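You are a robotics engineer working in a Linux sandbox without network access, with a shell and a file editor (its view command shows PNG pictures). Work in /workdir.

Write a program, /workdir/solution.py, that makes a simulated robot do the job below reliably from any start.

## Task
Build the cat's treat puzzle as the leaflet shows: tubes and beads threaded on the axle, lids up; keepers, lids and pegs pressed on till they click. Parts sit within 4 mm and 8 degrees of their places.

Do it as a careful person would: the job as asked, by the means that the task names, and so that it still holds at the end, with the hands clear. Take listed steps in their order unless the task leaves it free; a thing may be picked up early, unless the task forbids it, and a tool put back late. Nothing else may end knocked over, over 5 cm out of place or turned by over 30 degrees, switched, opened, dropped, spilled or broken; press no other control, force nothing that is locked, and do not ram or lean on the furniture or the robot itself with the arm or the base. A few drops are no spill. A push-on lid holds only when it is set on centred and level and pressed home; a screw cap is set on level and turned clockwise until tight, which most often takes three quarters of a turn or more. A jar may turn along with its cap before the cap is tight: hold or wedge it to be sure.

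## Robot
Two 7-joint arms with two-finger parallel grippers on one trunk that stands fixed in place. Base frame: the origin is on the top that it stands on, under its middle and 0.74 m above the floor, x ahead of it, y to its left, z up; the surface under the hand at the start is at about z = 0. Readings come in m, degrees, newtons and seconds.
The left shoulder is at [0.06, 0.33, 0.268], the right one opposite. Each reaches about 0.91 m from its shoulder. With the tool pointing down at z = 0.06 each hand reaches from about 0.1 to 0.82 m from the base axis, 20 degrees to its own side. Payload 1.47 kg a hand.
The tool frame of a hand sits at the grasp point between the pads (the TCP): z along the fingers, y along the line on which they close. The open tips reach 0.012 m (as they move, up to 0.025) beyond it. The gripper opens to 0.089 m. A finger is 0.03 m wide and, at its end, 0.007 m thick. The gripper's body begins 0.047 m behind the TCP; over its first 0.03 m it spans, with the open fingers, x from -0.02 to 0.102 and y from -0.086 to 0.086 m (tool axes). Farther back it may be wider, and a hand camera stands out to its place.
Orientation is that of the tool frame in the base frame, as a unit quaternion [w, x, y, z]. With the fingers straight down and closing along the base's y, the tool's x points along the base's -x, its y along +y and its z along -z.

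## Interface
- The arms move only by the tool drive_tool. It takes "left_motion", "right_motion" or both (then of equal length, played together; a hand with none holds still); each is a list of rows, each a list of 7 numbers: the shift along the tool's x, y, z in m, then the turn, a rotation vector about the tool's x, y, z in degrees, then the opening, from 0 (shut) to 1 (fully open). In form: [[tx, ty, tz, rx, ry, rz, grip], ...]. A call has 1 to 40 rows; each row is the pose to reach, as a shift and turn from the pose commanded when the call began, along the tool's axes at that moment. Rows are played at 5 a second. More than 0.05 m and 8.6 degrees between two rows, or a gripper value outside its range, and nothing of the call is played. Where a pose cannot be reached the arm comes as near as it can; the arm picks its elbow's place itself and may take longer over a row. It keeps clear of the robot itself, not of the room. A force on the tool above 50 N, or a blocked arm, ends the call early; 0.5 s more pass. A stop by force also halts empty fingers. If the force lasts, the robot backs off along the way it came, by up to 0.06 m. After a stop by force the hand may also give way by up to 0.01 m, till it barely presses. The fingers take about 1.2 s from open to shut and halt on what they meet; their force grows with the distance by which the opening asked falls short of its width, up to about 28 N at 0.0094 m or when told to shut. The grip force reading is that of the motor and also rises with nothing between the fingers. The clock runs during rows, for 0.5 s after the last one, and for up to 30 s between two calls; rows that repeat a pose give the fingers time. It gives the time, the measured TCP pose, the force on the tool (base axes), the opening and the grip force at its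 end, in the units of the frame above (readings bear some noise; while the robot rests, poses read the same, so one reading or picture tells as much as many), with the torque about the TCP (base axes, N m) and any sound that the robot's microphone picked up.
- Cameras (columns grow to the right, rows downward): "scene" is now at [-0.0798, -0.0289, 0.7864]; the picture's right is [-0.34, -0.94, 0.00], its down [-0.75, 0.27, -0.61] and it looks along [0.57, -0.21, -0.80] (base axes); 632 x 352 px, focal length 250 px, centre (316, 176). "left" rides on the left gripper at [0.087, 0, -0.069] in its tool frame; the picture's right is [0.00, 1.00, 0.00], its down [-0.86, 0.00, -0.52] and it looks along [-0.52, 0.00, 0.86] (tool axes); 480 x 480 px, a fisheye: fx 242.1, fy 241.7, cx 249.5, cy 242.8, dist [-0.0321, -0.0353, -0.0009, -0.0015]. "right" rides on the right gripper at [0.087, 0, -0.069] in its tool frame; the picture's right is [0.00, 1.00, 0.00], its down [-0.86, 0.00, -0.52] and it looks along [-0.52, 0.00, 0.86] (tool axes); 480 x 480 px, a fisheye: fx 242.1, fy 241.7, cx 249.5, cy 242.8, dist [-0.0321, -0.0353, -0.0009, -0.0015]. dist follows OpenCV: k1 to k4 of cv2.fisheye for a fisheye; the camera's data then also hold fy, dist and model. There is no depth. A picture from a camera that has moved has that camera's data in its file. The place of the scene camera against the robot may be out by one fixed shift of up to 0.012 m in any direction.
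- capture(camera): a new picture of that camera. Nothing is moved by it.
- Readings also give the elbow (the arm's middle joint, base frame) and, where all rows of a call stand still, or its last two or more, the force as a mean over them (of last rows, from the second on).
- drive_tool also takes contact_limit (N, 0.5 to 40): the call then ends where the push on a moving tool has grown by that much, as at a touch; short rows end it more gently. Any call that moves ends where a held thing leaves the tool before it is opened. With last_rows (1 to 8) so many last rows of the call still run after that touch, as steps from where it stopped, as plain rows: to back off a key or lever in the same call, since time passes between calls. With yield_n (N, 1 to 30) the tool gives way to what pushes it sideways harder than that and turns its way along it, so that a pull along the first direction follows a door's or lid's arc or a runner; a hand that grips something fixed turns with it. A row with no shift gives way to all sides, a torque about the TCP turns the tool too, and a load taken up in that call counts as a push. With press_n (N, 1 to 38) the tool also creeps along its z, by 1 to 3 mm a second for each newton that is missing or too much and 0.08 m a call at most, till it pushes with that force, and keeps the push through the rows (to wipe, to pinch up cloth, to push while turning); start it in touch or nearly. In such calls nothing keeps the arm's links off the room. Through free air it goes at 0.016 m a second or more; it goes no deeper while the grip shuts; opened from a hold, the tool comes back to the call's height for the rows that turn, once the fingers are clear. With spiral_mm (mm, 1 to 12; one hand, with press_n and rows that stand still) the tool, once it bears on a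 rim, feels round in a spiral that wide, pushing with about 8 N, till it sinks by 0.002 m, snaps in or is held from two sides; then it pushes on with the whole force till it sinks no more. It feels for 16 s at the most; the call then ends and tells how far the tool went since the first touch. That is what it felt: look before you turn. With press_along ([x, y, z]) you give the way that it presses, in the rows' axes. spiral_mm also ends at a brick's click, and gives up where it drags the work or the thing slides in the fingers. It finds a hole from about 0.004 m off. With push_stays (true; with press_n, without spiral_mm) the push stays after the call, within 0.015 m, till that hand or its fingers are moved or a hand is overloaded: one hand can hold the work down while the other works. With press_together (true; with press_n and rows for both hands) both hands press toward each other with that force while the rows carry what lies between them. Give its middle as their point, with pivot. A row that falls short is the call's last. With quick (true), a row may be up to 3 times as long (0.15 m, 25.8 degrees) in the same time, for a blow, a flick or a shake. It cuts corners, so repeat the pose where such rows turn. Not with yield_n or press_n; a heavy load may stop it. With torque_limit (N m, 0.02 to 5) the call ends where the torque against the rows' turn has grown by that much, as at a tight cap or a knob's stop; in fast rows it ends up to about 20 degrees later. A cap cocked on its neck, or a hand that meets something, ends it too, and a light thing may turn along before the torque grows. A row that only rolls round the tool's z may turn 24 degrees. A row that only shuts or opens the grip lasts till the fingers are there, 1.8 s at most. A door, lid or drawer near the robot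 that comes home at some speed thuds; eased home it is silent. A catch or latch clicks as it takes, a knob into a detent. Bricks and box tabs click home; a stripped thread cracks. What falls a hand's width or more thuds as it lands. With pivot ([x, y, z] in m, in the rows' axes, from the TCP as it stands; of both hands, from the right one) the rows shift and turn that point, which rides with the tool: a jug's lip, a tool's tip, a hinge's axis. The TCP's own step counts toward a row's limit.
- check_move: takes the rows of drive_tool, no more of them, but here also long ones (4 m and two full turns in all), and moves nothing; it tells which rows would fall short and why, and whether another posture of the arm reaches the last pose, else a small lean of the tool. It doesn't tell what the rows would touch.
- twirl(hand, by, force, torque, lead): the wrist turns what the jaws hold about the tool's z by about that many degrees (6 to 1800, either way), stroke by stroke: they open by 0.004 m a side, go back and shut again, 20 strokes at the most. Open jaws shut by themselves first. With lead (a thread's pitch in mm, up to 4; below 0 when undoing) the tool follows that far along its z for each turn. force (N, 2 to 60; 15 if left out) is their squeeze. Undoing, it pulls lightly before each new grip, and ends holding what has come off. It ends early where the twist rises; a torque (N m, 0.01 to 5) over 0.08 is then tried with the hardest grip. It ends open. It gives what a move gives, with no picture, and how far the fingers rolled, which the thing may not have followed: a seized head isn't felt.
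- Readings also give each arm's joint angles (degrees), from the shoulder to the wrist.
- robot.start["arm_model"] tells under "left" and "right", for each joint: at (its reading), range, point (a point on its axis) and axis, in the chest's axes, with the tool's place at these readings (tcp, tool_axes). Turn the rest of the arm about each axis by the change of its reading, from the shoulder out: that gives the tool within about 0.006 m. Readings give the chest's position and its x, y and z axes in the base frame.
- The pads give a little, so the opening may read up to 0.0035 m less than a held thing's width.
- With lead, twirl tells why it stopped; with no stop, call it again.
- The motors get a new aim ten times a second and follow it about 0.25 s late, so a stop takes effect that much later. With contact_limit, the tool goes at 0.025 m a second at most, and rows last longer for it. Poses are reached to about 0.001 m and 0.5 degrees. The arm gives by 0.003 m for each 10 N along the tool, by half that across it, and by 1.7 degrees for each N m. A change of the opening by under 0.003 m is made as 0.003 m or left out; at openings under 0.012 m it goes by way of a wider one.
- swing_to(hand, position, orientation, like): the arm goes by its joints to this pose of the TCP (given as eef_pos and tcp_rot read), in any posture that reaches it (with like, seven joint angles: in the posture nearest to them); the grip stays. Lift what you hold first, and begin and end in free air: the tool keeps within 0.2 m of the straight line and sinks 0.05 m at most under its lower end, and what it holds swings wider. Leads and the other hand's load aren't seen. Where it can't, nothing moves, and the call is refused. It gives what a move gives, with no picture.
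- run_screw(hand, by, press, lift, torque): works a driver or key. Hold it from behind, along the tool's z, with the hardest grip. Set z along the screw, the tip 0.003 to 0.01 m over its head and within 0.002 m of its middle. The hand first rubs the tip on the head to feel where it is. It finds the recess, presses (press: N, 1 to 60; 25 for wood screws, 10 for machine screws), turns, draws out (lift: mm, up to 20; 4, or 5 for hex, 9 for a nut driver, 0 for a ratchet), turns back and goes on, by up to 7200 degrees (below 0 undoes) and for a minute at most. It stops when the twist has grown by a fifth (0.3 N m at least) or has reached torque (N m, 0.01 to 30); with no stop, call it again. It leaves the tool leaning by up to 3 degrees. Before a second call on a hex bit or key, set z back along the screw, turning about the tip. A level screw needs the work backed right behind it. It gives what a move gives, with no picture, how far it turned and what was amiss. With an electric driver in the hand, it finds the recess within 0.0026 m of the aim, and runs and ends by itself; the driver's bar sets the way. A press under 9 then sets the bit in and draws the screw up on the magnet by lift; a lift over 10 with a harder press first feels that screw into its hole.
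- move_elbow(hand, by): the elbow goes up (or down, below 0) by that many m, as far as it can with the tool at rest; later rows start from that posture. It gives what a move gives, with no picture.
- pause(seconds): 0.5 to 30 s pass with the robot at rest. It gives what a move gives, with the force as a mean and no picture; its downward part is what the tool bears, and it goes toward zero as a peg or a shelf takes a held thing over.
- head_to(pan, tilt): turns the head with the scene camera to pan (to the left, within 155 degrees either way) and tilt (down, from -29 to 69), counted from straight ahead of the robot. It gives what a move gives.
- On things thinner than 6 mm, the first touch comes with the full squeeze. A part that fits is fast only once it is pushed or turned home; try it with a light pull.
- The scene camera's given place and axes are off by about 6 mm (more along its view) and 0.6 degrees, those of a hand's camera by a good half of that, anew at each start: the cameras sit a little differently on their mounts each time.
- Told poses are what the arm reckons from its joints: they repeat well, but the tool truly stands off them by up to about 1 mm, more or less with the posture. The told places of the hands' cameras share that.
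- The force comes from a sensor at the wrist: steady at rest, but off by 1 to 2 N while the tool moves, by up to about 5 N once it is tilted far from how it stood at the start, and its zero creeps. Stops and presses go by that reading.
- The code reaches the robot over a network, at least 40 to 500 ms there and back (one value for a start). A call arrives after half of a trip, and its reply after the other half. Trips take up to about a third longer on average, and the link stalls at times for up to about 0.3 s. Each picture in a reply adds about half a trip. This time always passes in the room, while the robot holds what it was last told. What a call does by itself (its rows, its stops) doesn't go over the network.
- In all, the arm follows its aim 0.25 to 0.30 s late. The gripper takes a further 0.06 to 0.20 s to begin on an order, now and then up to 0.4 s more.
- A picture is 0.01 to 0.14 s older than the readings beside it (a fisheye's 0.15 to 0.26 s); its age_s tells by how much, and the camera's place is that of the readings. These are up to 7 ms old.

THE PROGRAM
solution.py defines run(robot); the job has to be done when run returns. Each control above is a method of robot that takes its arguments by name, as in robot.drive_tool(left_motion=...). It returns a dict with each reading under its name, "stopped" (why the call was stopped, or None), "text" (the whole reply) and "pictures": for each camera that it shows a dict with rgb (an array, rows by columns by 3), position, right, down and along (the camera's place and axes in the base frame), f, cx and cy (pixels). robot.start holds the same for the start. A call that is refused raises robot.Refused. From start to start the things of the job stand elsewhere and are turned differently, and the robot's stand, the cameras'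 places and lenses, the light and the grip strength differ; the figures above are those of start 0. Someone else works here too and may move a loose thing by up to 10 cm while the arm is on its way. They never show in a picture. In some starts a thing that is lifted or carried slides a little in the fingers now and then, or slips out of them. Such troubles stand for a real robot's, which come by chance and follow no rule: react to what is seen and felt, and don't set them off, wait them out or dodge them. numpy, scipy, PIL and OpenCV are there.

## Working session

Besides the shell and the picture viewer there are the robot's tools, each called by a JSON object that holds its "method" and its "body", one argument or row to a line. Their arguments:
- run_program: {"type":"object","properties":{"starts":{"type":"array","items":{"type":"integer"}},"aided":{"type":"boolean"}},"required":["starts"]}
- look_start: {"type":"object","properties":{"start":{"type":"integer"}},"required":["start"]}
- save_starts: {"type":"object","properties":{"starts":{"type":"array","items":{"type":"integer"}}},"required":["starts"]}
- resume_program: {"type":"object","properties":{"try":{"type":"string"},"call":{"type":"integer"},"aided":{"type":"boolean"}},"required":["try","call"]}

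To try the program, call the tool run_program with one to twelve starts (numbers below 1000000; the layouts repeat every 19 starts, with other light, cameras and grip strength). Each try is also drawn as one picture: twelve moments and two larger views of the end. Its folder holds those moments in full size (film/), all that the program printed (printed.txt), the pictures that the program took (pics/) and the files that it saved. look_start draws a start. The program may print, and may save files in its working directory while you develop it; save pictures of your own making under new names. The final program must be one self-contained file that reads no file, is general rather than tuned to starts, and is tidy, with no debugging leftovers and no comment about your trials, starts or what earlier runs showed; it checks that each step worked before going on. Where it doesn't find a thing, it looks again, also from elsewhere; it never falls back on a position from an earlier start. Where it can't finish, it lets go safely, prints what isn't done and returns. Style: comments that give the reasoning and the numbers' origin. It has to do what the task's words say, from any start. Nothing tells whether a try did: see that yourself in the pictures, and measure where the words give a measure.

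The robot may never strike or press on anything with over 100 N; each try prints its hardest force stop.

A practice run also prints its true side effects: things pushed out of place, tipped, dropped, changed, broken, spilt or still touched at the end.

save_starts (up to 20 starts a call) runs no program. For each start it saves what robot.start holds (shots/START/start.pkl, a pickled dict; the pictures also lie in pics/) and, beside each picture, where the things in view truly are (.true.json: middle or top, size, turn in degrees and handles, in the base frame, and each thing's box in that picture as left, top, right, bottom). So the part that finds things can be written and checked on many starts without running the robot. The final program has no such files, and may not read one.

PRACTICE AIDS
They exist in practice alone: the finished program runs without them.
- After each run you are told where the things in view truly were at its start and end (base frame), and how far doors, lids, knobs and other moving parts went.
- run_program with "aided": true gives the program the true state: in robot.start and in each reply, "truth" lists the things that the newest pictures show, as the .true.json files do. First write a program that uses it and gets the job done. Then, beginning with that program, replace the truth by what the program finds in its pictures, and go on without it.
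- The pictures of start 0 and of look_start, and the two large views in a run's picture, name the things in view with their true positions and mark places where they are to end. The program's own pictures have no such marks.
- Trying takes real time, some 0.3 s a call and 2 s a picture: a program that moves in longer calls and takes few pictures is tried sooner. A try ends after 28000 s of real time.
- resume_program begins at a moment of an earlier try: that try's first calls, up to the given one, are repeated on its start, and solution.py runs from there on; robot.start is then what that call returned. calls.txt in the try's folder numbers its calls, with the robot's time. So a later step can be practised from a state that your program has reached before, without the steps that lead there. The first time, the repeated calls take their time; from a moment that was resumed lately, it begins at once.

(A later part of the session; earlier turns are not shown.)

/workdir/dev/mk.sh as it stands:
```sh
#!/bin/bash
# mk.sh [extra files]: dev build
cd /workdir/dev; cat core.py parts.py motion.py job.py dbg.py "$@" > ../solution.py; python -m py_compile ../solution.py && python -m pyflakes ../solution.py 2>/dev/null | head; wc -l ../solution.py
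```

```bash
cd /workdir/dev; sed -n 1,400p job.py
```

```text
# ---------------------------------------------------------------- the job

# Places on the base (mm), by the leaflet. The base's x runs along the axle, from the orange tube to the purple one.
SOCKET, AXLE_HEIGHT, TUBE_PITCH = np.array([115.5, 50, 15]) * MM, 0.125, 0.076
STUDS = np.array([(-120, -68, 15), (-72, -36, 15), (-24, -68, 15), (24, -36, 15)]) * MM
RING = np.array([100, -52, 15]) * MM
# Where the hands search: the middle of the top, and its right and left thirds with the parts that lie there.
MIDDLE = np.array([0.53, -0.2, PLATE_TOP])
RIGHT_SIDE, RIGHT_KIT = np.array([0.54, -0.56, MAT]), [UPRIGHT] * 2 + [KEEPER] * 2 + [PEG] * 4 + [BEAD] * 2 + [CUP]
LEFT_SIDE, LEFT_KIT = np.array([0.55, 0.13, MAT]), [AXLE, PURPLE, GREEN, ORANGE] + [LID] * 3
# Bare wood that both hands reach, between the left mat and the robot.
BARE = np.array([0.29, 0.18, TOP])
# Distance, yaw and pitch of the views of the base from which each camera's mount is worked out.
CALIBRATION = {"right": [(0.28, 0, -25), (0.25, 90, -15), (0.2, 45, 15), (0.25, -80, -15), (0.18, 0, -20)],
               "left": [(0.28, 0, -20), (0.28, 80, 0), (0.2, 20, -10), (0.27, -100, -31), (0.25, -50, -35)]}
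# Offsets in steps for feeling round an opening that was missed: the aim itself, then two rings.
FEEL = np.array([(0, 0)] + [(r * np.cos(a), r * np.sin(a)) for r in (1, 2) for a in np.arange(6 * r) * np.pi / (3 * r)])


class Thing:
    """One of the kit's parts. home is where it was first found, seat its place on the base once it is there."""

    def __init__(self, part, pose):
        self.part, self.pose, self.known = part, pose, False
        self.home = self.seat = self.taken_from = None

    @property
    def skin(self):
        return self.pose * self.part.skin

    def holds(self, towards, pitches=None):
        """The hand's poses for taking it, in its own frame: first those at the first pitch and a heading near towards."""
        pitches = pitches or self.part.pitches
        options = sorted((abs(wrap(self.pose.yaw + yaw - towards)) + 4 * abs(pitch - pitches[0]), yaw, pitch)
                         for yaw in range(0, 360, min(self.part.period, 180) or 15) for pitch in pitches)
        return [self.part.hold(yaw, pitch) for _, yaw, pitch in options]


class Job:
    def __init__(self, robot):
        self.left = Hand(robot, "left", tool((0.42, 0.52, 0.3), 0))
        self.right = Hand(robot, "right", tool((0.48, -0.52, 0.28), 0))
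        self.base = Thing(BASE, Pose(MIDDLE))
        self.kit = [Thing(part, Pose(RIGHT_SIDE)) for part in RIGHT_KIT] + [Thing(part, Pose(LEFT_SIDE)) for part in LEFT_KIT]
        self.train = Thing(TRAIN, Pose(BARE))
        self.kit.append(self.train)
        self.axle = self.loose(AXLE)[0]
        self.threaded, self.tube_places = [], {}
        self.bench, self.easel_end, self.spots = None, 0.06, []

    def loose(self, part):
        return [thing for thing in self.kit if thing.part.kind is part and not thing.seat and thing not in self.threaded]

    def other(self, hand):
        return self.left if hand is self.right else self.right

    def free_hands(self, thing):
        """The empty hands, the one nearer to thing first."""
        return sorted((hand for hand in (self.right, self.left) if not hand.load),
                      key=lambda hand: np.linalg.norm(hand.shoulder - thing.pose.p))

    # ------------------------------------------------------------ getting about

    def clutter(self, hand, without):
        """Points on the known things and their stands, on the other hand if it has to stay,
        and on the leaflet's easel and the basin that stand before the robot."""
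        other = self.other(hand)
        points = [[(0.36 - 0.46 * z, y, z) for y in np.arange(self.easel_end, -0.5, -0.02) for z in np.arange(0, 0.29, 0.02)],
                  [(0.36, y, 0.1) for y in np.arange(-0.76, -0.44, 0.02)]]
        points += [thing.skin for thing in [self.base] + self.kit if thing.known and thing is not without]
        points += [thing.home * solid.skin for thing in self.kit if thing.home for solid in STANDS.get(thing.part.kind, ())]
        points += [other.pose * solid.skin for solid in other.shape() if other.load]
        return np.vstack(points)

    def workable(self, p):
        return 0.34 < p[0] < 0.82 or 0.18 < p[0] < 0.82 and p[1] > self.easel_end + 0.03

    @staticmethod
    def clearance(solids, poses, points):
        near = [pose.inverse() * points[np.linalg.norm(points - pose.p, axis=1) < 0.28] for pose in poses]
        near = np.vstack(near + [[(1, 1, 1)]])
        return min(solid.distance(near).min() for solid in solids)

    def travel(self, hand, goal):
        """Up, across and down. A load stays as low as the things on the way allow, so that it can't fall far."""
        other = self.other(hand)
        if not other.load and goal is not hand.rest and np.linalg.norm(other.pose.p - other.rest.p) > 0.02:
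            self.travel(other, other.rest)
        points, shape = self.clutter(hand, hand.load), hand.shape()

        def free(way):
            # A load keeps 15 mm above the base's plate, an empty hand above the tallest part.
            if hand.load:
                part, loads = hand.load.part, [pose * hand.in_hand for pose in way]
                high = (min((pose * part.skin)[:, 2].min() for pose in loads) > 0.03
                        and self.clearance(part.solids, loads, points) > 0.015)
            else:
                high = way[0].p[2] > 0.18
            return high and self.clearance(shape, way, points) > 0.015 and all(hand.reaches(pose) for pose in way[3::4])

        def routes():
            for z in np.arange(max(hand.pose.p[2], goal.p[2]), 0.33, 0.012):
                start, end = (hand.nearest(Pose([*pose.p[:2], z], pose.R)) for pose in (hand.pose, goal))
                way = hand.path(start, end, 0.02)
                if len(way) < 2 or free([start] + way):
                    yield start, end
                for aside in (0.05, 0.1, 0.15) if hand.load and len(way) > 10 else ():
                    via = way[len(way) // 2].shifted(aside * X)
                    if free([start] + hand.path(start, via, 0.02) + hand.path(via, end, 0.02)):
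                        yield start, via, end
            yield [hand.nearest(Pose([*pose.p[:2], 0.33], pose.R)) for pose in (hand.pose, goal)]
        if hand.twisted and not hand.load:
            hand.straighten()
        if not hand.head_for(*next(routes())) or hand.twisted and not hand.load:
            hand.straighten()
            hand.move(*next(routes()))
        if np.linalg.norm(hand.pose.p - goal.p) > 0.002:
            hand.move(goal)
        hand.raise_elbow()

    def look(self, hand, pose=None):
        if pose:
            self.travel(hand, pose)
        hand.calm()
        view = hand.picture()
        view.screens += [(thing.part.solids, thing.pose, thing.part.patches) for thing in self.kit
                         if thing.known and np.linalg.norm((thing.pose.p - view.eye.p)[:2]) < 0.25]
        return view

    def overlook(self, hand, at, distance):
        """A view from straight above, with the fingers wide open and so out of the picture's middle."""
        if not hand.load:
            hand.opening = FULL_OPENING
        at = np.array([max(at[0], 0.4 if at[1] < self.easel_end + 0.08 else 0.28), at[1], at[2]])
        x, y, _ = at - hand.shoulder
        pose, points = hand.nearest(looking(at, distance, np.degrees(np.arctan2(y, x)))), self.clutter(hand, hand.load)
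        while pose.p[2] < 0.3 and self.clearance(hand.shape(), [pose], points) < 0.02:
            pose = hand.nearest(pose.shifted(0.02 * Z))
        return self.look(hand, pose)

    # ------------------------------------------------------------ finding things

    def seek_base(self, hand):
        """Its outline can't tell which way round it stands; its sockets are on the side of the robot."""
        shapes = [standing((0, 0, TOP), yaw) for yaw in range(0, 180, 6)]
        for aside, distance in ((0, 0.34), (0.06 * X, 0.38), (0.1 * Y, 0.38), (-0.1 * Y, 0.38)):
            view = self.overlook(hand, self.base.pose.p + aside, distance)
            for guess in search(BASE.patches[0], [view], self.base.pose.p, 0.2, shapes, 2):
                pose, match = refine(BASE.patches, [view], guess, (20, 20, 5, 0, 0, 8), reaches=(12, 5, 2))
                if match > 0.6:
                    return self.put_base(pose)
        raise Mishap("the base is not to be seen")

    def put_base(self, pose):
        self.base.pose, self.base.known = standing([*pose.p[:2], TOP], pose.yaw), True
        for thing in self.kit:
            if thing.seat:
                thing.pose = self.base.pose * thing.seat

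    def check_base(self, hand, view):
        """Bring the base's place up to date. Returns how far it has moved."""
        before = self.base.pose
        pose, match = refine(BASE.patches, [view], before, (5, 5, 0, 0, 0, 3))
        if match < 0.65:
            self.seek_base(hand)
            return np.inf
        self.put_base(pose)
        return np.linalg.norm(self.base.pose * SOCKET - before * SOCKET)

    def calibrate(self, hand):
        """The camera sits some 4 mm and 0.4 degrees off its told place; only the true one makes all views agree."""
        self.seek_base(hand)
        at = self.base.pose.p + PLATE_TOP * Z + (0.05 * Y if hand is self.left else 0)
        views = [self.look(hand, hand.nearest(looking(at, *sight))) for sight in CALIBRATION[hand.side]]

        def arrange(u):
            hand.mount[:] = u[:6] * np.repeat([0.004, 0.007], 3)
            pose = self.base.pose.nudged(np.r_[u[6:9] * (0.01, 0.01, 0.001), 0, 0, u[9] * 0.05])
            return [(BASE.patches[0], view, pose) for view in views] + [(OPEN_FINGERS, view, view.hand) for view in views]
        u, _ = fit(arrange, 10, (14, 8, 4, 2))
        pose = arrange(u)[0][2]
        if min(refine(BASE.patches, [view], pose, (0.1, 0, 0, 0, 0, 0), reaches=(2,))[1] for view in views) < 0.5:
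            hand.mount[:] = 0
            raise Mishap("the views of the base don't agree")
        self.put_base(pose)

    def identify(self, thing, views, around, radius, attitudes):
        """Take thing to be the best fit that no other thing accounts for. A hole or hollow
        that is seen as well counts for more than a bare outline that fits a little better."""
        others = [other.pose.p for other in self.kit if other.part.kind is thing.part.kind and other.known and other is not thing]
        fits = [(match + 0.1 * len(part.patches), part, pose)
                for part in attitudes for pose, match in part.find(views, around, radius, len(others) + 3)
                if match > 0.7 and self.workable(pose.p) and all(np.linalg.norm((pose.p - p)[:2]) > 0.016 for p in others)]
        thing.known = bool(fits)
        if fits:
            _, thing.part, thing.pose = max(fits, key=lambda fitted: fitted[0])
            thing.home = thing.home or thing.pose

    def survey(self, hand, around, things):
        """Find the things in pairs of views from above, and from other sides as long as one is missing.
        One that was found before has since been moved or dropped, and may have fallen over or rolled off."""
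        pairs = [(around, Y, 0.33), (around, X, 0.33), (around, X + Y, 0.3), (around, X - Y, 0.38)]
        pairs += [(np.array([0.53, y, MAT]), Y, 0.35) for y in around[1] + np.array([0.2, -0.2])]
        for middle, way, distance in pairs:
            missing = [thing for thing in things if not thing.known]
            if missing:
                views = [self.overlook(hand, middle + side * 0.06 * way, distance) for side in (-1, 1)]
            for thing in missing:
                self.identify(thing, views, middle, 0.22, thing.part.kind.attitudes if thing.home else [thing.part])
        missing = [thing.part.name for thing in things if not thing.known]
        if missing:
            raise Mishap("not found: " + ", ".join(missing))

    def examine(self, thing):
        """Which way up it rests shows only from close by."""
        at, thing.known = np.r_[thing.pose.p[:2], MAT], True
        views = [self.overlook(self.free_hands(thing)[0], at + side * 0.05 * Y, 0.21) for side in (-1, 1)]
        for view in views:
            view.screens = [screen for screen in view.screens if screen[1] is not thing.pose]
        self.identify(thing, views, at, 0.03, thing.part.kind.attitudes)
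        if not thing.known:
            raise Mishap(f"the {thing.part.name} is not where it seemed to be")

    def find_again(self, thing):
        if not thing.known:
            self.survey(self.free_hands(thing)[0], np.r_[thing.pose.p[:2], MAT], [thing])
            self.examine(thing)

    def lay_out_bench(self):
        """The line on which the axle is threaded: its tip at the bench's origin, the rest along x. It runs aslant,
        so that the right wrist stays in front of the easel, and leaves room for the last tube at the top's left edge."""
        view = self.overlook(self.left, BARE, 0.36)
        steps, lanes = np.arange(0, 0.3, 0.002), np.arange(-0.04, 0.041, 0.01)

        def bare(way):
            places = BARE + steps[:, None] * way + lanes[:, None, None] * np.cross(Z, way)
            return np.median(steps[np.argmax(WOOD(view.sample(view.project(places))) < 0.5, axis=1)])
        left, right, ahead = bare(Y), bare(-Y), bare(X)
        if left + right < 0.33 or ahead < 0.05:
            raise Mishap("no room to thread the axle")
        self.bench = standing(BARE + (min(ahead - 0.085, 0.05), left - 0.19, 0), 100)
        self.easel_end = BARE[1] - right + 0.01
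        # Level places for setting a part down: on the bench, and wherever one stood at first.
        self.spots = [self.bench * (x, y, 0) for x in np.arange(-0.06, 0.13, 0.03) for y in (0, 0.03)]
        self.spots += [thing.home.p for thing in self.kit if thing.home and thing.part not in STANDS]

    # ------------------------------------------------------------ taking and leaving

    def room(self, hand, pose, opening, points):
        """How much room the hand has on its way down to pose; none at all if that is out of reach."""
        if not (hand.reaches(pose) and hand.reaches(pose.shifted(0.12 * Z))):
            return -np.inf
        return self.clearance(hand.shape(opening), [pose.shifted(z * Z) for z in (0, 0.02, 0.04, 0.06)], points)

    def grasp(self, hand, thing, holds):
        """Room, hold and opening: the first of the holds that has 3 mm of room, or else the one with the most."""
        points, plans = self.clutter(hand, thing), []
        for hold in holds:
            for opening in thing.part.width + np.array([0.018, 0.009]):
                plans.append((self.room(hand, thing.pose * hold, opening, points), hold, opening))
                if plans[-1][0] > 0.003:
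                    return plans[-1]
        return max(plans, key=lambda plan: plan[0])

    def pick(self, hand, thing, holds):
        """Hover over thing and look, until it is seen where the hand is about to take it; then close on it."""
        part = thing.part
        for _ in range(3):
            room, hold, hand.opening = self.grasp(hand, thing, holds)
            if room == -np.inf:
                break
            pose = thing.pose * hold
            rise = thing.skin[:, 2].max() + 0.03 - (pose * fingertips(part.width))[:, 2].min()
            seen, match = part.check(self.look(hand, pose.shifted(rise * Z)), thing.pose)
            if match < 0.55:
                break
            moved, thing.pose = np.linalg.norm(seen.p - thing.pose.p), seen
            if moved < 0.008:
                return self.close_on(hand, thing, seen * hold)
        thing.known = False
        raise Mishap(f"the {part.name} is not where it seemed to be, or out of reach")

    def close_on(self, hand, thing, pose):
        part, opening = thing.part, hand.opening
        thing.known = False
        hand.move(pose.shifted((hand.pose.p[2] - pose.p[2] - 0.015) * Z))
        if hand.touch(pose, step=0.005) > 0.003:
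            raise Mishap(f"the fingers met something on the way down to the {part.name}")
        hand.grip(0)
        if abs(hand.width - part.width) > 0.004:
            hand.grip(opening)
            raise Mishap(f"the fingers didn't close on the {part.name}")
        # The fingers centre the part between them and square it up.
        yaw = heading(hand.pose)
        if part.period == 360 and abs(wrap(thing.pose.yaw - yaw)) > 90:
            yaw += 180
        held = hand.pose.inverse() * standing(thing.pose.p, yaw)
        hand.load, hand.in_hand, hand.clicked = thing, Pose(held.p * (1, 0, 1), held.R), False
        thing.known = True
        if not thing.seat:
            thing.taken_from = hand.pose * hand.in_hand

    def take_by(self, hand, thing, holds):
        """Pick thing up by one of the holds. If none is free, it is first moved, by whichever hand gets at it."""
        if self.grasp(hand, thing, holds)[0] < 0.003:
            for carrier in self.free_hands(thing):
                plain = thing.holds(0, (0, -15, -30, -40))
                if self.grasp(carrier, thing, plain)[0] > 0.003:
                    self.pick(carrier, thing, plain)
                    self.set_down(carrier, self.free_spot(carrier, (hand, holds[0])))
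                    break
        self.pick(hand, thing, holds)

    def stand_up(self, thing):
        """Find thing if it is lost, and if it has fallen over, bring it back on its foot by quarter turns.
        Lying, its ends may look alike, so the look afterwards may well find it on its head."""
        self.find_again(thing)
        for _ in range(6):
            part, hand = thing.part, self.free_hands(thing)[0]
            if not part.righted:
                return
            self.take_by(hand, thing, part.turning_holds())
            thing.part, hand.in_hand = part.righted, hand.in_hand * part.tip
            thing.taken_from = self.free_spot(hand)
            self.set_down(hand, thing.taken_from)
            if not thing.part.righted:
                self.examine(thing)
        raise Mishap(f"the {thing.part.name} doesn't stay on its foot")

    def take(self, hand, thing, towards, pitches=None):
        self.stand_up(thing)
        self.take_by(hand, thing, thing.holds(towards, pitches))

    def check_load(self, hand, view):
        """A load may slide down in the fingers; believe it where that fits the picture clearly better."""
        load = hand.load
        frame = standing(hand.pose.p, heading(hand.pose))
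        fits = [refine(load.part.patches, [view], load.pose.shifted(-drop * Z), (0.3, 0.3, 0.5, 0, 0.5, 0), frame, (3, 2))
                for drop in np.arange(0, 0.035, 0.002)]
        pose, match = max(fits, key=lambda fitted: fitted[1])
        if match > max(0.5, fits[0][1] + 0.2):
            load.pose, hand.in_hand = pose, hand.pose.inverse() * pose

    def holding(self, hand, pose):
        """The hand's pose that puts its load at pose."""
        return pose * hand.in_hand.inverse()

    def let_go(self, hand, spare=0.018):
        thing, hand.load = hand.load, None
        hand.grip(thing.part.width + spare)
        rise = thing.skin[:, 2].max() + 0.03 - (hand.pose * fingertips(thing.part.width))[:, 2].min()
        hand.move(hand.pose.shifted(rise * Z), step=0.02)

    def set_down(self, hand, pose):
        goal = self.holding(hand, pose)
        self.travel(hand, goal.shifted(0.04 * Z))
        hand.touch(goal.shifted(-0.004 * Z))
        hand.load.pose = Pose([*hand.load.pose.p[:2], pose.p[2]], pose.R)
        self.let_go(hand)

    def free_spot(self, hand, *takers):
        """The nearest place with 15 mm of room for the load, for the hand that sets it down,
        and for the takers: (hand, hold) pairs that are to pick it up there."""
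        thing, users = hand.load, [(hand, hand.in_hand.inverse()), *takers]
        points, opening = self.clutter(hand, thing), thing.part.width + 0.018
        best = -np.inf, thing.taken_from
        for spot in sorted(self.spots, key=lambda spot: np.linalg.norm(spot - thing.pose.p)):
            poses = [standing(spot, yaw) for yaw in range(0, 360, 20)]
            for pose in sorted(poses, key=lambda pose: sum(abs(user.roll(pose * hold)) ** 2 for user, hold in users)):
                room = self.clearance(thing.part.solids, [pose, pose.shifted(0.04 * Z)], points)
                for user, hold in users:
                    if room > best[0]:
                        room = min(room, self.room(user, pose * hold, opening, points))
                if room > 0.015:
                    return pose
                best = max(best, (room, pose), key=lambda option: option[0])
        return best[1]

    # ------------------------------------------------------------ fitting parts to the base

    def carry_over(self, seat, gap):
        """Bring the right hand's load to gap above its seat, wherever the base is by then."""
        hand = self.right
        for _ in range(4):
            self.travel(hand, self.holding(hand, self.base.pose * seat).shifted((gap + 0.03) * Z))
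            view = self.look(hand)
            self.check_load(hand, view)
            if self.check_base(hand, view) < 0.005:
                return
        raise Mishap("the base's place stays in doubt")

    def above(self, seat):
        return self.right.load.pose.p[2] - (self.base.pose * seat).p[2]

    def lower(self, seat, gap, snug):
        """Put the load into its seat, whose rim is gap higher; it is in once it gets within snug."""
        hand = self.right
        self.carry_over(seat, gap)
```

```bash
cd /workdir/dev; sed -n 401,800p job.py; cat dbg.py; cat hook.py
```

```text
        for offset in FEEL[:7]:
            aim = self.holding(hand, self.base.pose * seat).shifted(np.r_[offset * 0.0018, 0])
            # The arm overshoots by half a millimetre the way it goes, so the last stages all go straight down.
            hand.move(aim.shifted((gap + 0.02) * Z), step=0.01)
            hand.touch(aim.shifted(-0.006 * Z), step=0.0025)
            if self.above(seat) > snug:
                self.check_load(hand, self.look(hand))
            if snug < self.above(seat) < gap - 0.004:
                self.press(9, self.above(seat))
            if self.above(seat) < snug:
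                return
            hand.move(hand.pose.shifted((gap + 0.004 - self.above(seat)) * Z), step=0.005)
        raise Mishap(f"the {hand.load.part.name} doesn't go in")

    def press(self, force, depth):
        """Push down until a click, at most with this force and this far."""
        hand = self.right
        start, idle = hand.pose, hand.force
        inward = unit((hand.shoulder - start.p) * (1, 1, 0))
        for _ in range(18):
            push, sunk = hand.force - idle, start.p[2] - hand.pose.p[2]
            if hand.clicked or push[2] > force or sunk > depth or hand.reply["stopped"] and push[2] > 15:
                break
            # Under load the arm gives outwards by 0.4 of what it gives upwards; what is left is steered out.
            astray = 0.6 * (start.p - hand.pose.p) + 0.12 * MM * push
            lean = Rotation.from_matrix(start.R @ hand.pose.R.T).as_rotvec(degrees=True)
            shift = astray * (1, 1, 0) + 0.0022 * (0.35 * inward * (push[2] > 2) - Z)
            hand.steer(Pose(hand.aim.p + shift, turn(lean, 0.6) @ hand.aim.R))
        hand.steer(hand.pose)

    def click_home(self, thing, seat, gap, snug):
        """Set the load on its seat and press it till it clicks: in the grip as far as friction holds, then with
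        shut fingers. One that doesn't click sits askew, and is taken off again."""
        hand = self.right
        self.lower(seat, gap, snug)
        self.press(37, self.above(seat) + 0.001)
        self.settle(thing, seat)
        if not hand.clicked:
            hand.grip(0)
            top = tool(thing.pose.p + (thing.part.height + fingertips(0)[0, 2]) * Z, heading(hand.pose))
            hand.move(top.shifted((snug + 0.012) * Z), step=0.01)
            hand.touch(top.shifted(-0.002 * Z), step=0.002)
            self.press(42, snug + 0.003)
            hand.move(top.shifted(0.04 * Z), step=0.02)
        if not hand.clicked:
            try:
                self.pick(hand, thing, thing.holds(heading(hand.pose), (0,)))
            finally:
                thing.seat = None
            raise Mishap(f"the {thing.part.name} didn't click")

    def settle(self, thing, seat):
        thing.seat, thing.pose = seat, self.base.pose * seat
        self.let_go(self.right, spare=0.014)

    def confirm(self, thing):
        view = self.look(self.right)
        self.check_base(self.right, view)
        pose, match = thing.part.check(view, thing.pose)
        if match < 0.4 or np.linalg.norm(pose.p - thing.pose.p) > 0.004:
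            thing.seat, thing.known = None, False
            raise Mishap(f"the {thing.part.name} doesn't sit in its place")

    def pocket_side(self, thing):
        """+1 if the upright's pocket opens towards its y. From above, the pocket is at least
        a third darker than its back wall; where neither side is, the upright stands on its head."""
        pose = self.right.nearest(looking(thing.pose.p + UPRIGHT.height * Z, 0.16, wrap(thing.pose.yaw, 180)))
        view = self.look(self.right, pose)
        pose, match = UPRIGHT.check(view, thing.pose)
        thing.known = match > 0.55
        if not thing.known:
            raise Mishap("the upright is not where it seemed to be")
        thing.pose = pose
        line = np.array([(x, y, 128) for x in range(-3, 4) for y in np.arange(4.5, 8, 0.5)]) * MM
        shade = [darkness(view.sample(view.project(pose * (line * (1, side, 1))))).mean() for side in (1, -1)]
        if abs(shade[0] - shade[1]) < 0.2:
            thing.part, thing.pose = UPENDED, standing(pose.p, pose.yaw + 90)
            raise Mishap("the upright stands on its head")
        return 1 if shade[0] > shade[1] else -1

    def fit_upright(self):
        thing = max(self.loose(UPRIGHT), key=lambda thing: thing.home.p[0])
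        self.stand_up(thing)
        thing.pose = standing(thing.pose.p, wrap(thing.pose.yaw, 180))
        # It goes in with its y along the base's x, so one with the pocket towards y belongs at the base's -x end.
        end = -self.pocket_side(thing)
        if any(other.part is UPRIGHT and other.seat and other.seat.p[0] * end > 0 for other in self.kit):
            end, thing.pose = -end, standing(thing.pose.p, thing.pose.yaw + 180)
        self.take_by(self.right, thing, [UPRIGHT.hold(0, pitch) for pitch in UPRIGHT.pitches])
        seat = standing(SOCKET * (end, 1, 1), -90)
        self.lower(seat, 0.026, 0.003)
        self.settle(thing, seat)
        self.confirm(thing)

    def fit_keeper(self, end):
        thing = self.loose(KEEPER)[0]
        self.take(self.right, thing, 90)
        self.click_home(thing, standing(SOCKET * (end, 1, 0) + 0.1363 * Z), 0.007, 0.004)

    def fit_lid(self, part):
        thing = min(self.loose(LID), key=lambda thing: np.linalg.norm(thing.pose.p - self.right.shoulder))
        self.take(self.right, thing, 90, pitches=(0,))
        self.click_home(thing, self.train.seat.shifted((self.tube_places[part], 0, 0.0814)), 0.007, 0.004)

    def fit_peg(self, stud):
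        thing = self.loose(PEG)[0]
        self.take(self.right, thing, 0)
        self.click_home(thing, standing(stud, -90), 0.01, 0.0085)

    def fit_cup(self):
        thing = self.loose(CUP)[0]
        self.take(self.right, thing, 0)
        seat = standing(RING, -90)
        self.lower(seat, 0.007, 0.003)
        self.settle(thing, seat)
        self.confirm(thing)

    # ------------------------------------------------------------ threading

    def axle_tip(self):
        return self.axle.pose * AXLE_TIP

    def sight_axle(self):
        """From either side of the bench's line, measure the last part on the axle, and the axle itself,
        which can only slide and swivel in the left hand's grip."""
        if not self.left.load:
            raise Mishap("the left hand has lost the axle")
        tip = self.axle_tip()
        views = [self.look(self.right, looking(tip * (-0.04, side, 0), 0.19, self.bench.yaw)) for side in (0.03, -0.07)]
        for thing in self.threaded[-1:]:
            pose, match = refine(thing.part.patches, views, thing.pose, (4, 4, 0, 0, 0, 6), reaches=(9, 4, 2))
            if match < 0.35:
                raise Mishap(f"the {thing.part.name} is not to be seen on the axle")
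            thing.pose, thing.known = pose, True
        pose, match = refine(AXLE.patches, views, self.axle.pose, (4, 0.5, 0.3, 0, 0.6, 1),
                             Pose(self.left.pose.p, tip.R), reaches=(12, 6, 3, 2))
        if match < 0.5:
            raise Mishap("the axle's tip is not to be seen")
        self.axle.pose, self.left.in_hand = pose, self.left.pose.inverse() * pose

    def cradle_axle(self):
        """Only from its cradles can the axle be taken by its very end, so one that lies elsewhere is laid back first."""
        axle = self.axle
        self.survey(self.left, axle.pose.p, [axle])
        ends = axle.home.inverse() * axle.pose * np.array([(-0.07, 0, 0), (0.07, 0, 0)])
        if abs(ends[:, 1]).max() > 0.004 or abs(ends[:, 0].mean()) > 0.03:
            axle.part = STRAY_AXLE
            self.pick(self.left, axle, axle.holds(0))
            self.set_down(self.left, axle.home.shifted(AXLE.line - STRAY_AXLE.line))
        axle.part, axle.pose = AXLE, standing([*axle.pose.p[:2], MAT], axle.pose.yaw)

    def present_axle(self):
        """The left hand holds the axle by its last 24 mm, just above the tubes' bores. Its tip starts 2 mm higher,
        since it droops in the grip until it rests in the first tube."""
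        left, line = self.left, self.bench * Pose(HUB + 0.0026 * Z, turn(Y, 0.5)) * AXLE_TIP.inverse()
        if not left.load:
            self.cradle_axle()
            self.pick(left, self.axle, self.axle.holds(0))
            left.move(left.pose.shifted(0.03 * Z), step=0.008)
        self.travel(left, self.holding(left, line))
        self.sight_axle()
        left.move(self.holding(left, line), step=0.003)

    def thread(self, free):
        """Push the right hand's load on until free of the axle shows behind it."""
        hand, thing, tip = self.right, self.right.load, self.axle_tip()
        bore, length = BORES[thing.part]
        way, rise = tip.R[:, 0], tip.R[2, 0]

        def at(depth, offset=(0, 0)):
            """The hand's pose with the load's front this far on."""
            middle = tip * (depth - length / 2, *offset)
            middle[2] = max(tip.p[2] + offset[1] + rise * max(depth - length / 2, 0), bore.p[2] + 0.0003)
            return self.holding(hand, standing(middle, tip.yaw) * bore.inverse())
        self.travel(hand, at(-0.018))
        self.check_load(hand, self.look(hand))
        hand.move(at(-0.011), step=0.003)
        hand.move(at(-0.004), step=0.003)
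        idle = hand.force
        # Pressing and sliding at once would drag the tip along, so each try is a straight peck.
        for offset in FEEL * 0.0018:
            hand.steer(at(-0.003, offset))
            for depth in (0.002, 0.0045, 0.007):
                hand.steer(at(depth, offset))
                blocked = (idle - hand.force) @ way > 3
                if blocked:
                    hand.steer(at(-0.003, offset))
                    break
            if not blocked:
                break
        else:
            raise Mishap(f"the {thing.part.name} doesn't go on the axle")
        for depth in np.linspace(0.007, length + free, int((length + free) / 0.008) + 1)[1:]:
            push = tip.R.T @ (hand.force - idle)
            if push[0] < -10:
                break
            offset = offset + 0.25 * MM * push[1:]
            hand.steer(at(depth, offset))
        hand.steer(hand.pose)
        self.let_go(hand, spare=0.012)
        self.threaded.append(thing)
        # It has shoved the others along.
        front = -np.inf
        for ahead in self.threaded[::-1]:
            bore, length = BORES[ahead.part]
            back = (tip.inverse() * (ahead.pose * bore.p))[0] - length / 2
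            ahead.pose = ahead.pose.shifted(max(0, front - back) * self.bench.R[:, 0])
            front = max(front, back) + length
        if thing.part in TUBES:
            thing.pose = standing([*thing.pose.p[:2], TOP], tip.yaw)

    def thread_tube(self, part, free):
        """The tube is first stood on the bench, in line with the axle and 22 mm short of its tip."""
        thing, ready = self.loose(part)[0], self.bench * Pose((-0.05, 0, 0))
        self.stand_up(thing)
        if np.linalg.norm(thing.pose.p - ready.p) > 0.012 or abs(wrap(thing.pose.yaw - ready.yaw, 180)) > 15:
            hand = self.right if self.left.load else self.left
            self.take(hand, thing, ready.yaw, (0, -15, -30, -40))
            self.set_down(hand, ready)
        if not self.threaded:
            self.present_axle()
        self.sight_axle()
        self.pick(self.right, thing, thing.holds(ready.yaw, (-20,))[:1])
        self.right.move(self.right.pose.shifted(0.002 * Z))
        self.thread(free)

    def thread_bead(self):
        """Taken with the hand leaning by 45 degrees one way and held leaning the other way, its bore lies level."""
        self.sight_axle()
        self.take(self.right, self.loose(BEAD)[0], 0)
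        self.thread(0.026)

    def advance_axle(self):
        """Push the axle 33 mm further through its parts, to make room for the last tube."""
        self.bench = self.bench * Pose((-0.033, 0, 0))
        self.left.move(self.left.pose.shifted(-0.033 * self.bench.R[:, 0]), step=0.003)

    def centre_axle(self):
        """The parts take 206 of the axle's 235 mm. The right hand holds them back while the left one
        shifts its grip and pushes the axle on until 14.5 mm stand out at either end."""
        left, last, along = self.left, self.threaded[-1], self.bench.R[:, 0]

        def lacking():
            return 0.0145 + 0.028 - (self.axle_tip().inverse() * last.pose.p)[0]
        self.pick(self.right, last, last.holds(self.bench.yaw, (-20,))[:1])
        by, left.load = lacking(), None
        left.grip(0.02)
        left.move(left.pose.shifted(max(by, 0) * along), step=0.004)
        left.grip(0)
        left.load, left.in_hand = self.axle, left.pose.inverse() * self.axle.pose
        left.move(left.pose.shifted(-by * along), step=0.003)
        self.let_go(self.right, spare=0.012)
        self.sight_axle()
        if abs(lacking()) > 0.002:
            raise Mishap("the axle doesn't stand out evenly")

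    def free_axle(self):
        """From here on the axle and its parts count as one."""
        left, away = self.left, 0.015 * self.bench.R[:, 0]
        self.train.pose = self.train.home = standing([*self.axle.pose.p[:2], TOP], self.axle_tip().yaw)
        self.train.known = True
        for thing in self.threaded + [self.axle]:
            thing.known = False
        left.load = None
        left.grip(0.03)
        left.move(left.pose.shifted(away), left.pose.shifted(away + 0.1 * Z), step=0.02)

    def hang_axle(self):
        seat = Pose(SOCKET[1] * Y + (AXLE_HEIGHT - 0.0005) * Z - HUB)
        self.take(self.right, self.train, self.bench.yaw)
        self.lower(seat, 0.024, 0.004)
        self.settle(self.train, seat)
        self.confirm(self.train)

    def space_tubes(self):
        """Measure where the tubes hang, and slide the one that is furthest from its place until all are within 2 mm."""
        hand, train = self.right, self.train
        for _ in range(5):
            view = self.look(hand, looking(train.pose * (HUB - 0.03 * Y), 0.2, self.base.pose.yaw - 90))
            self.check_base(hand, view)
            for (part, place), patch in zip(TUBES.items(), TRAIN.patches):
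                pose, match = refine([patch], [view], train.pose, (4, 0.5, 0.5, 3, 0, 0), train.pose * Pose(HUB))
                if match < 0.4:
                    raise Mishap(f"the {part.name} is not to be seen on the axle")
                self.tube_places[part] = 0.075 * place + (train.pose.inverse() * (pose * HUB))[0]
            part = max(TUBES, key=lambda part: abs(TUBES[part] * TUBE_PITCH - self.tube_places[part]))
            by = TUBES[part] * TUBE_PITCH - self.tube_places[part]
            if abs(by) < 0.002:
                return
            thing = Thing(part, train.pose * Pose(self.tube_places[part] * X))
            grasp, hand.opening = tool(thing.pose.p + 0.075 * Z, self.base.pose.yaw), 0.058
            self.travel(hand, grasp.shifted(0.06 * Z))
            self.close_on(hand, thing, grasp)
            hand.steer(hand.aim.shifted(by * self.base.pose.R[:, 0]))
            self.let_go(hand)
        raise Mishap("the tubes don't stay in their places")

    # ------------------------------------------------------------ the leaflet's steps

    def put_back(self, hand):
        """Take the hand clear of what it was doing. What it has to set down for that is looked at afresh."""
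        thing = hand.load
        if thing is self.axle and self.threaded:
            return self.free_axle()
        if thing in self.threaded:
            return self.let_go(hand, spare=0.012)
        if hand.pose.p[2] < 0.22:
            hand.head_for(hand.pose.shifted(0.05 * Z), step=0.01)
        if thing:
            self.set_down(hand, thing.taken_from)
            thing.known = False

    def retire(self):
        for hand in self.right, self.left:
            self.put_back(hand)
            self.travel(hand, hand.rest)

    def attempt(self, step, *args):
        """Whether the step worked within six goes. Each starts with empty hands, but for the axle being threaded."""
        for again in range(6):
            try:
                for hand in (self.right, self.left) if again else ():
                    if not (hand.load and hand.load.part is AXLE):
                        self.put_back(hand)
                step(*args)
                return True
            except (Mishap, self.right.robot.Refused) as mishap:
                print(f"{step.__name__}: {mishap}")
        return False

    def set_out(self, hand, around, things):
        if not hand.mount.any():
            self.calibrate(hand)
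        self.survey(hand, around, things)

    def steps(self):
        """The work in the leaflet's order. The axle is threaded from the purple end, so that orange ends up at its tip."""
        return [("finding the parts on the right", self.set_out, self.right, RIGHT_SIDE, self.kit[:len(RIGHT_KIT)]),
                ("finding the parts on the left", self.set_out, self.left, LEFT_SIDE, self.kit[len(RIGHT_KIT):-1]),
                ("finding room to thread", self.lay_out_bench),
                ("first upright", self.fit_upright),
                ("second upright", self.fit_upright),
                ("purple tube", self.thread_tube, PURPLE, 0.045),
                ("first bead", self.thread_bead),
                ("green tube", self.thread_tube, GREEN, 0.045),
                ("second bead", self.thread_bead),
                ("pushing the axle on", self.advance_axle),
                ("orange tube", self.thread_tube, ORANGE, 0.003),
                ("centring the axle", self.centre_axle),
                ("letting go of the axle", self.free_axle),
                ("hanging the axle", self.hang_axle),
                ("spacing the tubes", self.space_tubes),
                ("first keeper", self.fit_keeper, -1),
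                ("second keeper", self.fit_keeper, 1),
                *((f"lid on the {part.name}", self.fit_lid, part) for part in (ORANGE, GREEN, PURPLE)),
                *((f"peg {number}", self.fit_peg, stud) for number, stud in enumerate(STUDS, 1)),
                ("cup", self.fit_cup)]


def run(robot):
    job = Job(robot)
    for hand in job.left, job.right:
        job.attempt(hand.swing, hand.rest)
    steps = job.steps()
    while steps and job.attempt(*steps[0][1:]):
        steps.pop(0)
    if not job.attempt(job.retire):
        print("The hands are not clear.")
    print("Not done: " + ", ".join(step[0] for step in steps) if steps else "The puzzle is built.")


import pickle, sys as _sys, traceback as _tb, base64 as _b64, builtins as _bi
np.set_printoptions(precision=1,suppress=True,linewidth=250)
_log=open('log.txt','w',buffering=1); _S={'calls':0,'pics':0,'t':0,'truth':None,'att':0,'job':None}; _known={}
def log(*a): _bi.print(f"{_S['t']:6.0f} c{_S['calls']}",*a,file=_log)
def print(*a): log('!!',*a); _bi.print(f"{_S['t']:.0f}",*a)
def _who(k=2): return '<'.join(f.name for f in _tb.extract_stack()[::-1] if f.name[0] not in '_<' and f.name not in('attempt','build','run','look','log') and f.filename==_who.__code__.co_filename)[:60]
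def _watch(truth):
    if truth: _S['truth']=truth
    for t in truth or []:
        c=np.r_[t['centre'],t.get('tilt',0)/1000]; K=_known.setdefault(t['name'],[])
        if not any(np.linalg.norm(c-k)<0.0025 for k in K):
            if _S['pics']>14: log(f"      truth {t['name']} {t['centre']} yaw {t['yaw']} tilt {t.get('tilt')}")
            K.append(c)
class _Robot:
    def __init__(s,r): s.r=r; s.start=dict(r.start); s.Refused=r.Refused
    def __getattr__(s,n):
        def _call(**k):
            rep=getattr(s.r,n)(**k); _S['calls']+=1; _S['t']=rep.get('time',_S['t'])
            if n in('move_elbow','swing_to'): log('  ',n,k.get('hand'),k.get('by'),np.round(rep[k['hand']+'_joint angles']))
            if rep.get('stopped') or rep.get('heard'): log('   STOP' if rep.get('stopped') else '   HEARD',(rep.get('stopped') or '')[:70],rep.get('heard'),_who())
            return rep
        return _call
def _picture(h):
    r=h.robot.capture(camera=h.side); pic=r['pictures'][h.side]; _S['pics']+=1; j=_S['job']; label=_who()
    pickle.dump({'pic':pic,'truth':r.get('truth'),'side':h.side,'mount':h.mount.copy(),'label':label,'state':{'p':h.pose.p,'R':h.pose.R,'w':h.width},
       'things':[(_nm(t.part),t.pose.p,t.pose.R,t.known) for t in [j.base]+j.kit]},open(f"v{_S['pics']:03d}.pkl",'wb'))
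    log(f"  pic {_S['pics']} {h.side[0]} {label}"); _watch(r.get('truth'))
    v=View(pic,h.pose,h.mount); v.screens.append((hand_shape(h.width),h.pose,[OPEN_FINGERS])); return v
Hand.picture=_picture
_KEY={'threaded axle':'green treat tube','upright':'upright','keeper':'axle keeper','lid':'tube lid','peg':'maze peg','bead':'spacer bead','cup':'paw cup','axle':'axle','base':'cat puzzle base','green tube':'green treat tube','orange tube':'orange treat tube','purple tube':'purple treat tube'}
def _err(part,pose):
    T=[t for t in _S['truth'] or [] if t['name']==_KEY[part.name]]
    if not T: return ''
    c=pose*(part.line if part.kind is AXLE else (0,0,part.height/2)); t=min(T,key=lambda t:np.linalg.norm(t['centre']-c))
    return (f"true z {t['foot_top_z']} " if part is AXLE else '')+(f"tilt {t.get('tilt')} " if t.get('tilt',0)>3 else '')+'vs truth '+str(np.r_[(c-t['centre'])*1000,wrap(pose.yaw-t['yaw']+(90 if part is UPRIGHT else 0),180) if part.period else 0])
_PARTS=[p for k in[BASE,UPRIGHT,KEEPER,LID,PEG,BEAD,CUP,ORANGE,GREEN,PURPLE,AXLE,TRAIN] for p in k.attitudes]+[UPENDED]
def _nm(p): return p.name+('' if p is p.kind else '#'+str(p.kind.attitudes.index(p) if p in p.kind.attitudes else 9))
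_refine=refine
def refine(patches,views,pose,*a,**k):
    q,m=_refine(patches,views,pose,*a,**k); f=_sys._getframe(1).f_code.co_name
    if f not in('find','<listcomp>','<genexpr>','check_load','calibrate'):
        part=[p for p in _PARTS if patches[0] in p.patches]
        if part:
            part=part[0]; log('    fit',f,_nm(part),'d',(q.p-pose.p)*1000,Rotation.from_matrix(q.R@pose.R.T).as_rotvec(degrees=True),f'm {m:.2f}',_err(part,q),*(['tip',(q*AXLE_TIP).p*1000] if part is AXLE else []))
    return q,m
def _wrap(cls,name,after):
    f=getattr(cls,name)
    def _g(s,*a,**k):
        r=f(s,*a,**k); after(s,r,*a); return r
    _g.__name__=name; setattr(cls,name,_g)
_wrap(Rod,'check',lambda s,r,*a:log('    rod',f'm {r[1]:.2f}',_err(AXLE,r[0])))
_wrap(Hand,'steer',lambda s,r,*a:log('     steer',s.pose.p*1000,'lag',(s.aim.p-s.pose.p)*1000,'F',s.force,'M',np.array(r[s.side+'_moment'])*10,*(['FL',np.array(r['left_wrist_force'])] if _S['job'].left.load else [])))
_wrap(Hand,'touch',lambda s,r,*a:log(f'    touch {_who()[:22]} short {r*1000:.1f}',s.pose.p*1000,'F',s.force))
_wrap(Hand,'grip',lambda s,r,*a:log(f'    grip {a[0]:.3f} w {s.width}','F',s.force,'J',np.round(s.reply[s.side+'_joint angles']).astype(int)))
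_wrap(Job,'calibrate',lambda s,r,h:log(' CAL',h.side,h.mount*1000,_err(BASE,s.base.pose)))
_wrap(Job,'lay_out_bench',lambda s,r:log(' BENCH',s.bench.p*1000,s.easel_end))
_wrap(Job,'pocket_side',lambda s,r,t:log(' pocket',r,t.pose.yaw))
def _load(s,h,v):
    before=h.load.pose; _check_load(s,h,v); q,m=_refine(h.load.part.patches,[v],h.load.pose,(0.5,1.5,4,0,1,0),standing(h.pose.p,heading(h.pose)))
    log('    load',_nm(h.load.part),'slid',(h.load.pose.p-before.p)*1000,'refit',(q.p-h.load.pose.p)*1000,f'm {m:.2f}',_err(h.load.part,h.load.pose))
_check_load=Job.check_load; Job.check_load=_load
def _found(s,r,views,around,radius,count): (_S['att']>4 or not r or r[0][1]<0.8) and log('    find',_nm(s),*[f'{m:.2f} {_err(s,p).replace('vs truth ','') or p.p*1000}' for p,m in r[:3] if m>0.4])
_wrap(Part,'find',_found); _wrap(Rod,'find',_found)
def _state(j):
    P=lambda p:p and (p.p.tolist(),p.R.tolist())
    return {'att':_S['att'],'things':[(P(t.pose),t.known,P(t.seat),P(t.home),P(t.taken_from),_PARTS.index(t.part)) for t in [j.base]+j.kit],'spots':[p.tolist() for p in j.spots],'threaded':[j.kit.index(t) for t in j.threaded],'places':[float(j.tube_places.get(p,0)) for p in TUBES],'bench':P(j.bench),'easel':float(j.easel_end),
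      'hands':[(h.mount.tolist(),h.load and j.kit.index(h.load),P(h.in_hand),float(h.opening),h.load is not None) for h in(j.left,j.right)],'start':{k:j.left.robot.start[k] for k in('arm_model','chest position')}}
def _restore(j,d):
    P=lambda p:p and Pose(*p)
    for t,(p,k,s,h,f,i) in zip([j.base]+j.kit,d['things']): t.pose,t.known,t.seat,t.home,t.taken_from,t.part=P(p),k,P(s),P(h),P(f),_PARTS[i]
    j.spots=[np.array(p) for p in d['spots']]
    j.threaded=[j.kit[i] for i in d['threaded']]; j.tube_places=dict(zip(TUBES,d.get('places',[]))); j.bench=P(d['bench']); j.easel_end=d['easel']
    for h,(m,l,ih,o,has) in zip((j.left,j.right),d['hands']): h.mount[:]=m; h.load=j.kit[l] if has else None; h.in_hand=P(ih); h.opening=o
_attempt=Job.attempt
def _att(j,step,*a):
    _S['att']+=1
    if RESUME and _S['att']<RESUME['att']: return True
    if RESUME and _S['att']==RESUME['att']: _restore(j,RESUME)
    if _S['att']==HOOK_AT: hook(j)
    if _S['att']==STOP_AT: return False
    log('STEP',_S['att'],step.__name__,*[getattr(x,'name',getattr(x,'side','')) for x in a]); pickle.dump(_state(j),open(f"ck{_S['att']:02d}_c{_S['calls']}.pkl",'wb'))
    return _attempt(j,step,*a)
Job.attempt=_att
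_init=Job.__init__; _swing=Hand.swing
def _jinit(j,robot): _S['job']=j; _init(j,robot)
Job.__init__=_jinit
_run=run
def run(robot):
    r=_Robot(robot)
    if RESUME: r.start.update(RESUME['start']); _S['pics']=300
    try: _run(r)
    except Exception: print(_tb.format_exc()[-900:])
    print('end',_S['calls'],'calls',_S['pics'],'pics')
RESUME=None; HOOK_AT=STOP_AT=0
_wrap(Job,'identify',lambda s,r,t,*a:_S['att']>4 and log('   identified',t.known and _nm(t.part),t.pose.p*1000,round(t.pose.yaw)))
_wrap(Job,'free_spot',lambda s,r,h,*a:log('   spot',h.side,_nm(h.load.part),r.p*1000,round(r.yaw),'heading',round(heading(s.holding(h,r))),'for',*[u.side for u,_ in a]))
HOOK_AT=6
def hook(j):
    h=j.right
    j.travel(h,tool([0.47,-0.25,0.26],0,45)); j.look(h); h.move(tool([0.40,-0.17,0.22],0,35)); j.look(h); h.move(tool([0.5,-0.3,0.28],0,0))
```

```bash
cd /workdir/dev; ./mk.sh; ls ../runs | tail -5; df -h /workdir | tail -1
```

```text
1644 ../solution.py
018_start20
018_start21
018_start22
018_start23
018_start25
/dev/vda        252G  3.6G   78G   5% /
```

{"method": "run_program", "body": {
  "starts": [11,25],
  "aided": true
}}

```text
start 11: the program ran to its end; ended at 0 s after 0 calls; force stops 0; side effects: none; picture: runs/019_start11/film.png
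truly, at the start (base frame, m): cat puzzle base middle [0.562, -0.209, 0.021], turned 75.0 degrees; upright middle [0.445, -0.635, 0.072], turned 90.0 degrees; upright middle [0.525, -0.635, 0.072], turned -90.0 degrees; axle middle [0.555, 0.037, 0.023], turned -3.0 degrees; orange treat tube middle [0.559, 0.117, 0.052], turned 87.0 degrees; green treat tube middle [0.459, 0.122, 0.052], turned 87.0 degrees; purple treat tube middle [0.659, 0.112, 0.052], turned 87.0 degrees; spacer bead middle [0.635, -0.645, 0.018], turned 90.0 degrees; spacer bead middle [0.635, -0.585, 0.018], turned 90.0 degrees; paw cup middle [0.635, -0.495, 0.025], turned 90.0 degrees; axle keeper middle [0.445, -0.565, 0.016], turned 90.0 degrees; axle keeper middle [0.525, -0.565, 0.016], turned 90.0 degrees; tube lid middle [0.664, 0.202, 0.015], turned 87.0 degrees; tube lid middle [0.564, 0.207, 0.015], turned 87.0 degrees; tube lid middle [0.464, 0.212, 0.015], turned 87.0 degrees; maze peg middle [0.435, -0.51, 0.03], turned 90.0 degrees
truly, at the end (base frame, m): cat puzzle base middle [0.562, -0.209, 0.021], turned 75.0 degrees; upright middle [0.445, -0.635, 0.072], turned 90.0 degrees; upright middle [0.525, -0.635, 0.072], turned -90.0 degrees; axle middle [0.555, 0.037, 0.023], turned -3.0 degrees; orange treat tube middle [0.559, 0.117, 0.052], turned 87.0 degrees; green treat tube middle [0.459, 0.122, 0.052], turned 87.0 degrees; purple treat tube middle [0.659, 0.112, 0.052], turned 87.0 degrees; spacer bead middle [0.635, -0.645, 0.018], turned 90.0 degrees; spacer bead middle [0.635, -0.585, 0.018], turned 90.0 degrees; paw cup middle [0.635, -0.495, 0.025], turned 90.0 degrees; axle keeper middle [0.445, -0.565, 0.016], turned 90.0 degrees; axle keeper middle [0.525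, -0.565, 0.016], turned 90.0 degrees; tube lid middle [0.664, 0.202, 0.015], turned 87.0 degrees; tube lid middle [0.564, 0.207, 0.015], turned 87.0 degrees; tube lid middle [0.464, 0.212, 0.015], turned 87.0 degrees; maze peg middle [0.435, -0.51, 0.03], turned 90.0 degrees
0 Traceback (most recent call last):
  File "solution.py", line 1639, in run
    try: _run(r)
         ~~~~^^^
  File "solution.py", line 1538, in run
    job = Job(robot)
  File "solution.py", line 1633, in _jinit
    def _jinit(j,robot): _S['job']=j; _init(j,robot)
                                      ~~~~~^^^^^^^^^
  File "solution.py", line 826, in __init__
    self.axle = self.loose(AXLE)[0]
                ~~~~~~~~~~^^^^^^
  File "solution.py", line 831, in loose
    return [thing for thing in self.kit if thing.part.kind is part and not thing.seat and thing not in self.threaded]
                                                                                                       ^^^^^^^^^^^^^
AttributeError: 'Job' object has no attribute 'threaded'. Did you mean: 'thread'?

0 end 0 calls 0 pics

start 25: the program ran to its end; ended at 0 s after 0 calls; force stops 0; side effects: none; picture: runs/019_start25/film.png
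truly, at the start (base frame, m): cat puzzle base middle [0.495, -0.232, 0.021], turned 86.0 degrees; upright middle [0.455, -0.633, 0.072], turned 93.0 degrees; upright middle [0.534, -0.629, 0.072], turned -87.0 degrees; axle middle [0.549, 0.039, 0.023], turned 3.0 degrees; orange treat tube middle [0.545, 0.119, 0.052], turned 93.0 degrees; green treat tube middle [0.445, 0.114, 0.052], turned 93.0 degrees; purple treat tube middle [0.645, 0.124, 0.052], turned 93.0 degrees; spacer bead middle [0.645, -0.634, 0.018], turned 93.0 degrees; spacer bead middle [0.642, -0.574, 0.018], turned 93.0 degrees; paw cup middle [0.637, -0.484, 0.025], turned 93.0 degrees; axle keeper middle [0.451, -0.563, 0.016], turned 93.0 degrees; axle keeper middle [0.531, -0.559, 0.016], turned 93.0 degrees; tube lid middle [0.64, 0.214, 0.015], turned 93.0 degrees; tube lid middle [0.54, 0.209, 0.015], turned 93.0 degrees; tube lid middle [0.44, 0.203, 0.015], turned 93.0 degrees; maze peg middle [0.438, -0.509, 0.03], turned 93.0 degrees
truly, at the end (base frame, m): cat puzzle base middle [0.495, -0.232, 0.021], turned 86.0 degrees; upright middle [0.455, -0.633, 0.072], turned 93.0 degrees; upright middle [0.534, -0.629, 0.072], turned -87.0 degrees; axle middle [0.549, 0.039, 0.023], turned 3.0 degrees; orange treat tube middle [0.545, 0.119, 0.052], turned 93.0 degrees; green treat tube middle [0.445, 0.114, 0.052], turned 93.0 degrees; purple treat tube middle [0.645, 0.124, 0.052], turned 93.0 degrees; spacer bead middle [0.645, -0.634, 0.018], turned 93.0 degrees; spacer bead middle [0.642, -0.574, 0.018], turned 93.0 degrees; paw cup middle [0.637, -0.484, 0.025], turned 93.0 degrees; axle keeper middle [0.451, -0.563, 0.016], turned 93.0 degrees; axle keeper middle [0.531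, -0.559, 0.016], turned 93.0 degrees; tube lid middle [0.64, 0.214, 0.015], turned 93.0 degrees; tube lid middle [0.54, 0.209, 0.015], turned 93.0 degrees; tube lid middle [0.44, 0.203, 0.015], turned 93.0 degrees; maze peg middle [0.438, -0.509, 0.03], turned 93.0 degrees
0 Traceback (most recent call last):
  File "solution.py", line 1639, in run
    try: _run(r)
         ~~~~^^^
  File "solution.py", line 1538, in run
    job = Job(robot)
  File "solution.py", line 1633, in _jinit
    def _jinit(j,robot): _S['job']=j; _init(j,robot)
                                      ~~~~~^^^^^^^^^
  File "solution.py", line 826, in __init__
    self.axle = self.loose(AXLE)[0]
                ~~~~~~~~~~^^^^^^
  File "solution.py", line 831, in loose
    return [thing for thing in self.kit if thing.part.kind is part and not thing.seat and thing not in self.threaded]
                                                                                                       ^^^^^^^^^^^^^
AttributeError: 'Job' object has no attribute 'threaded'. Did you mean: 'thread'?

0 end 0 calls 0 pics
```

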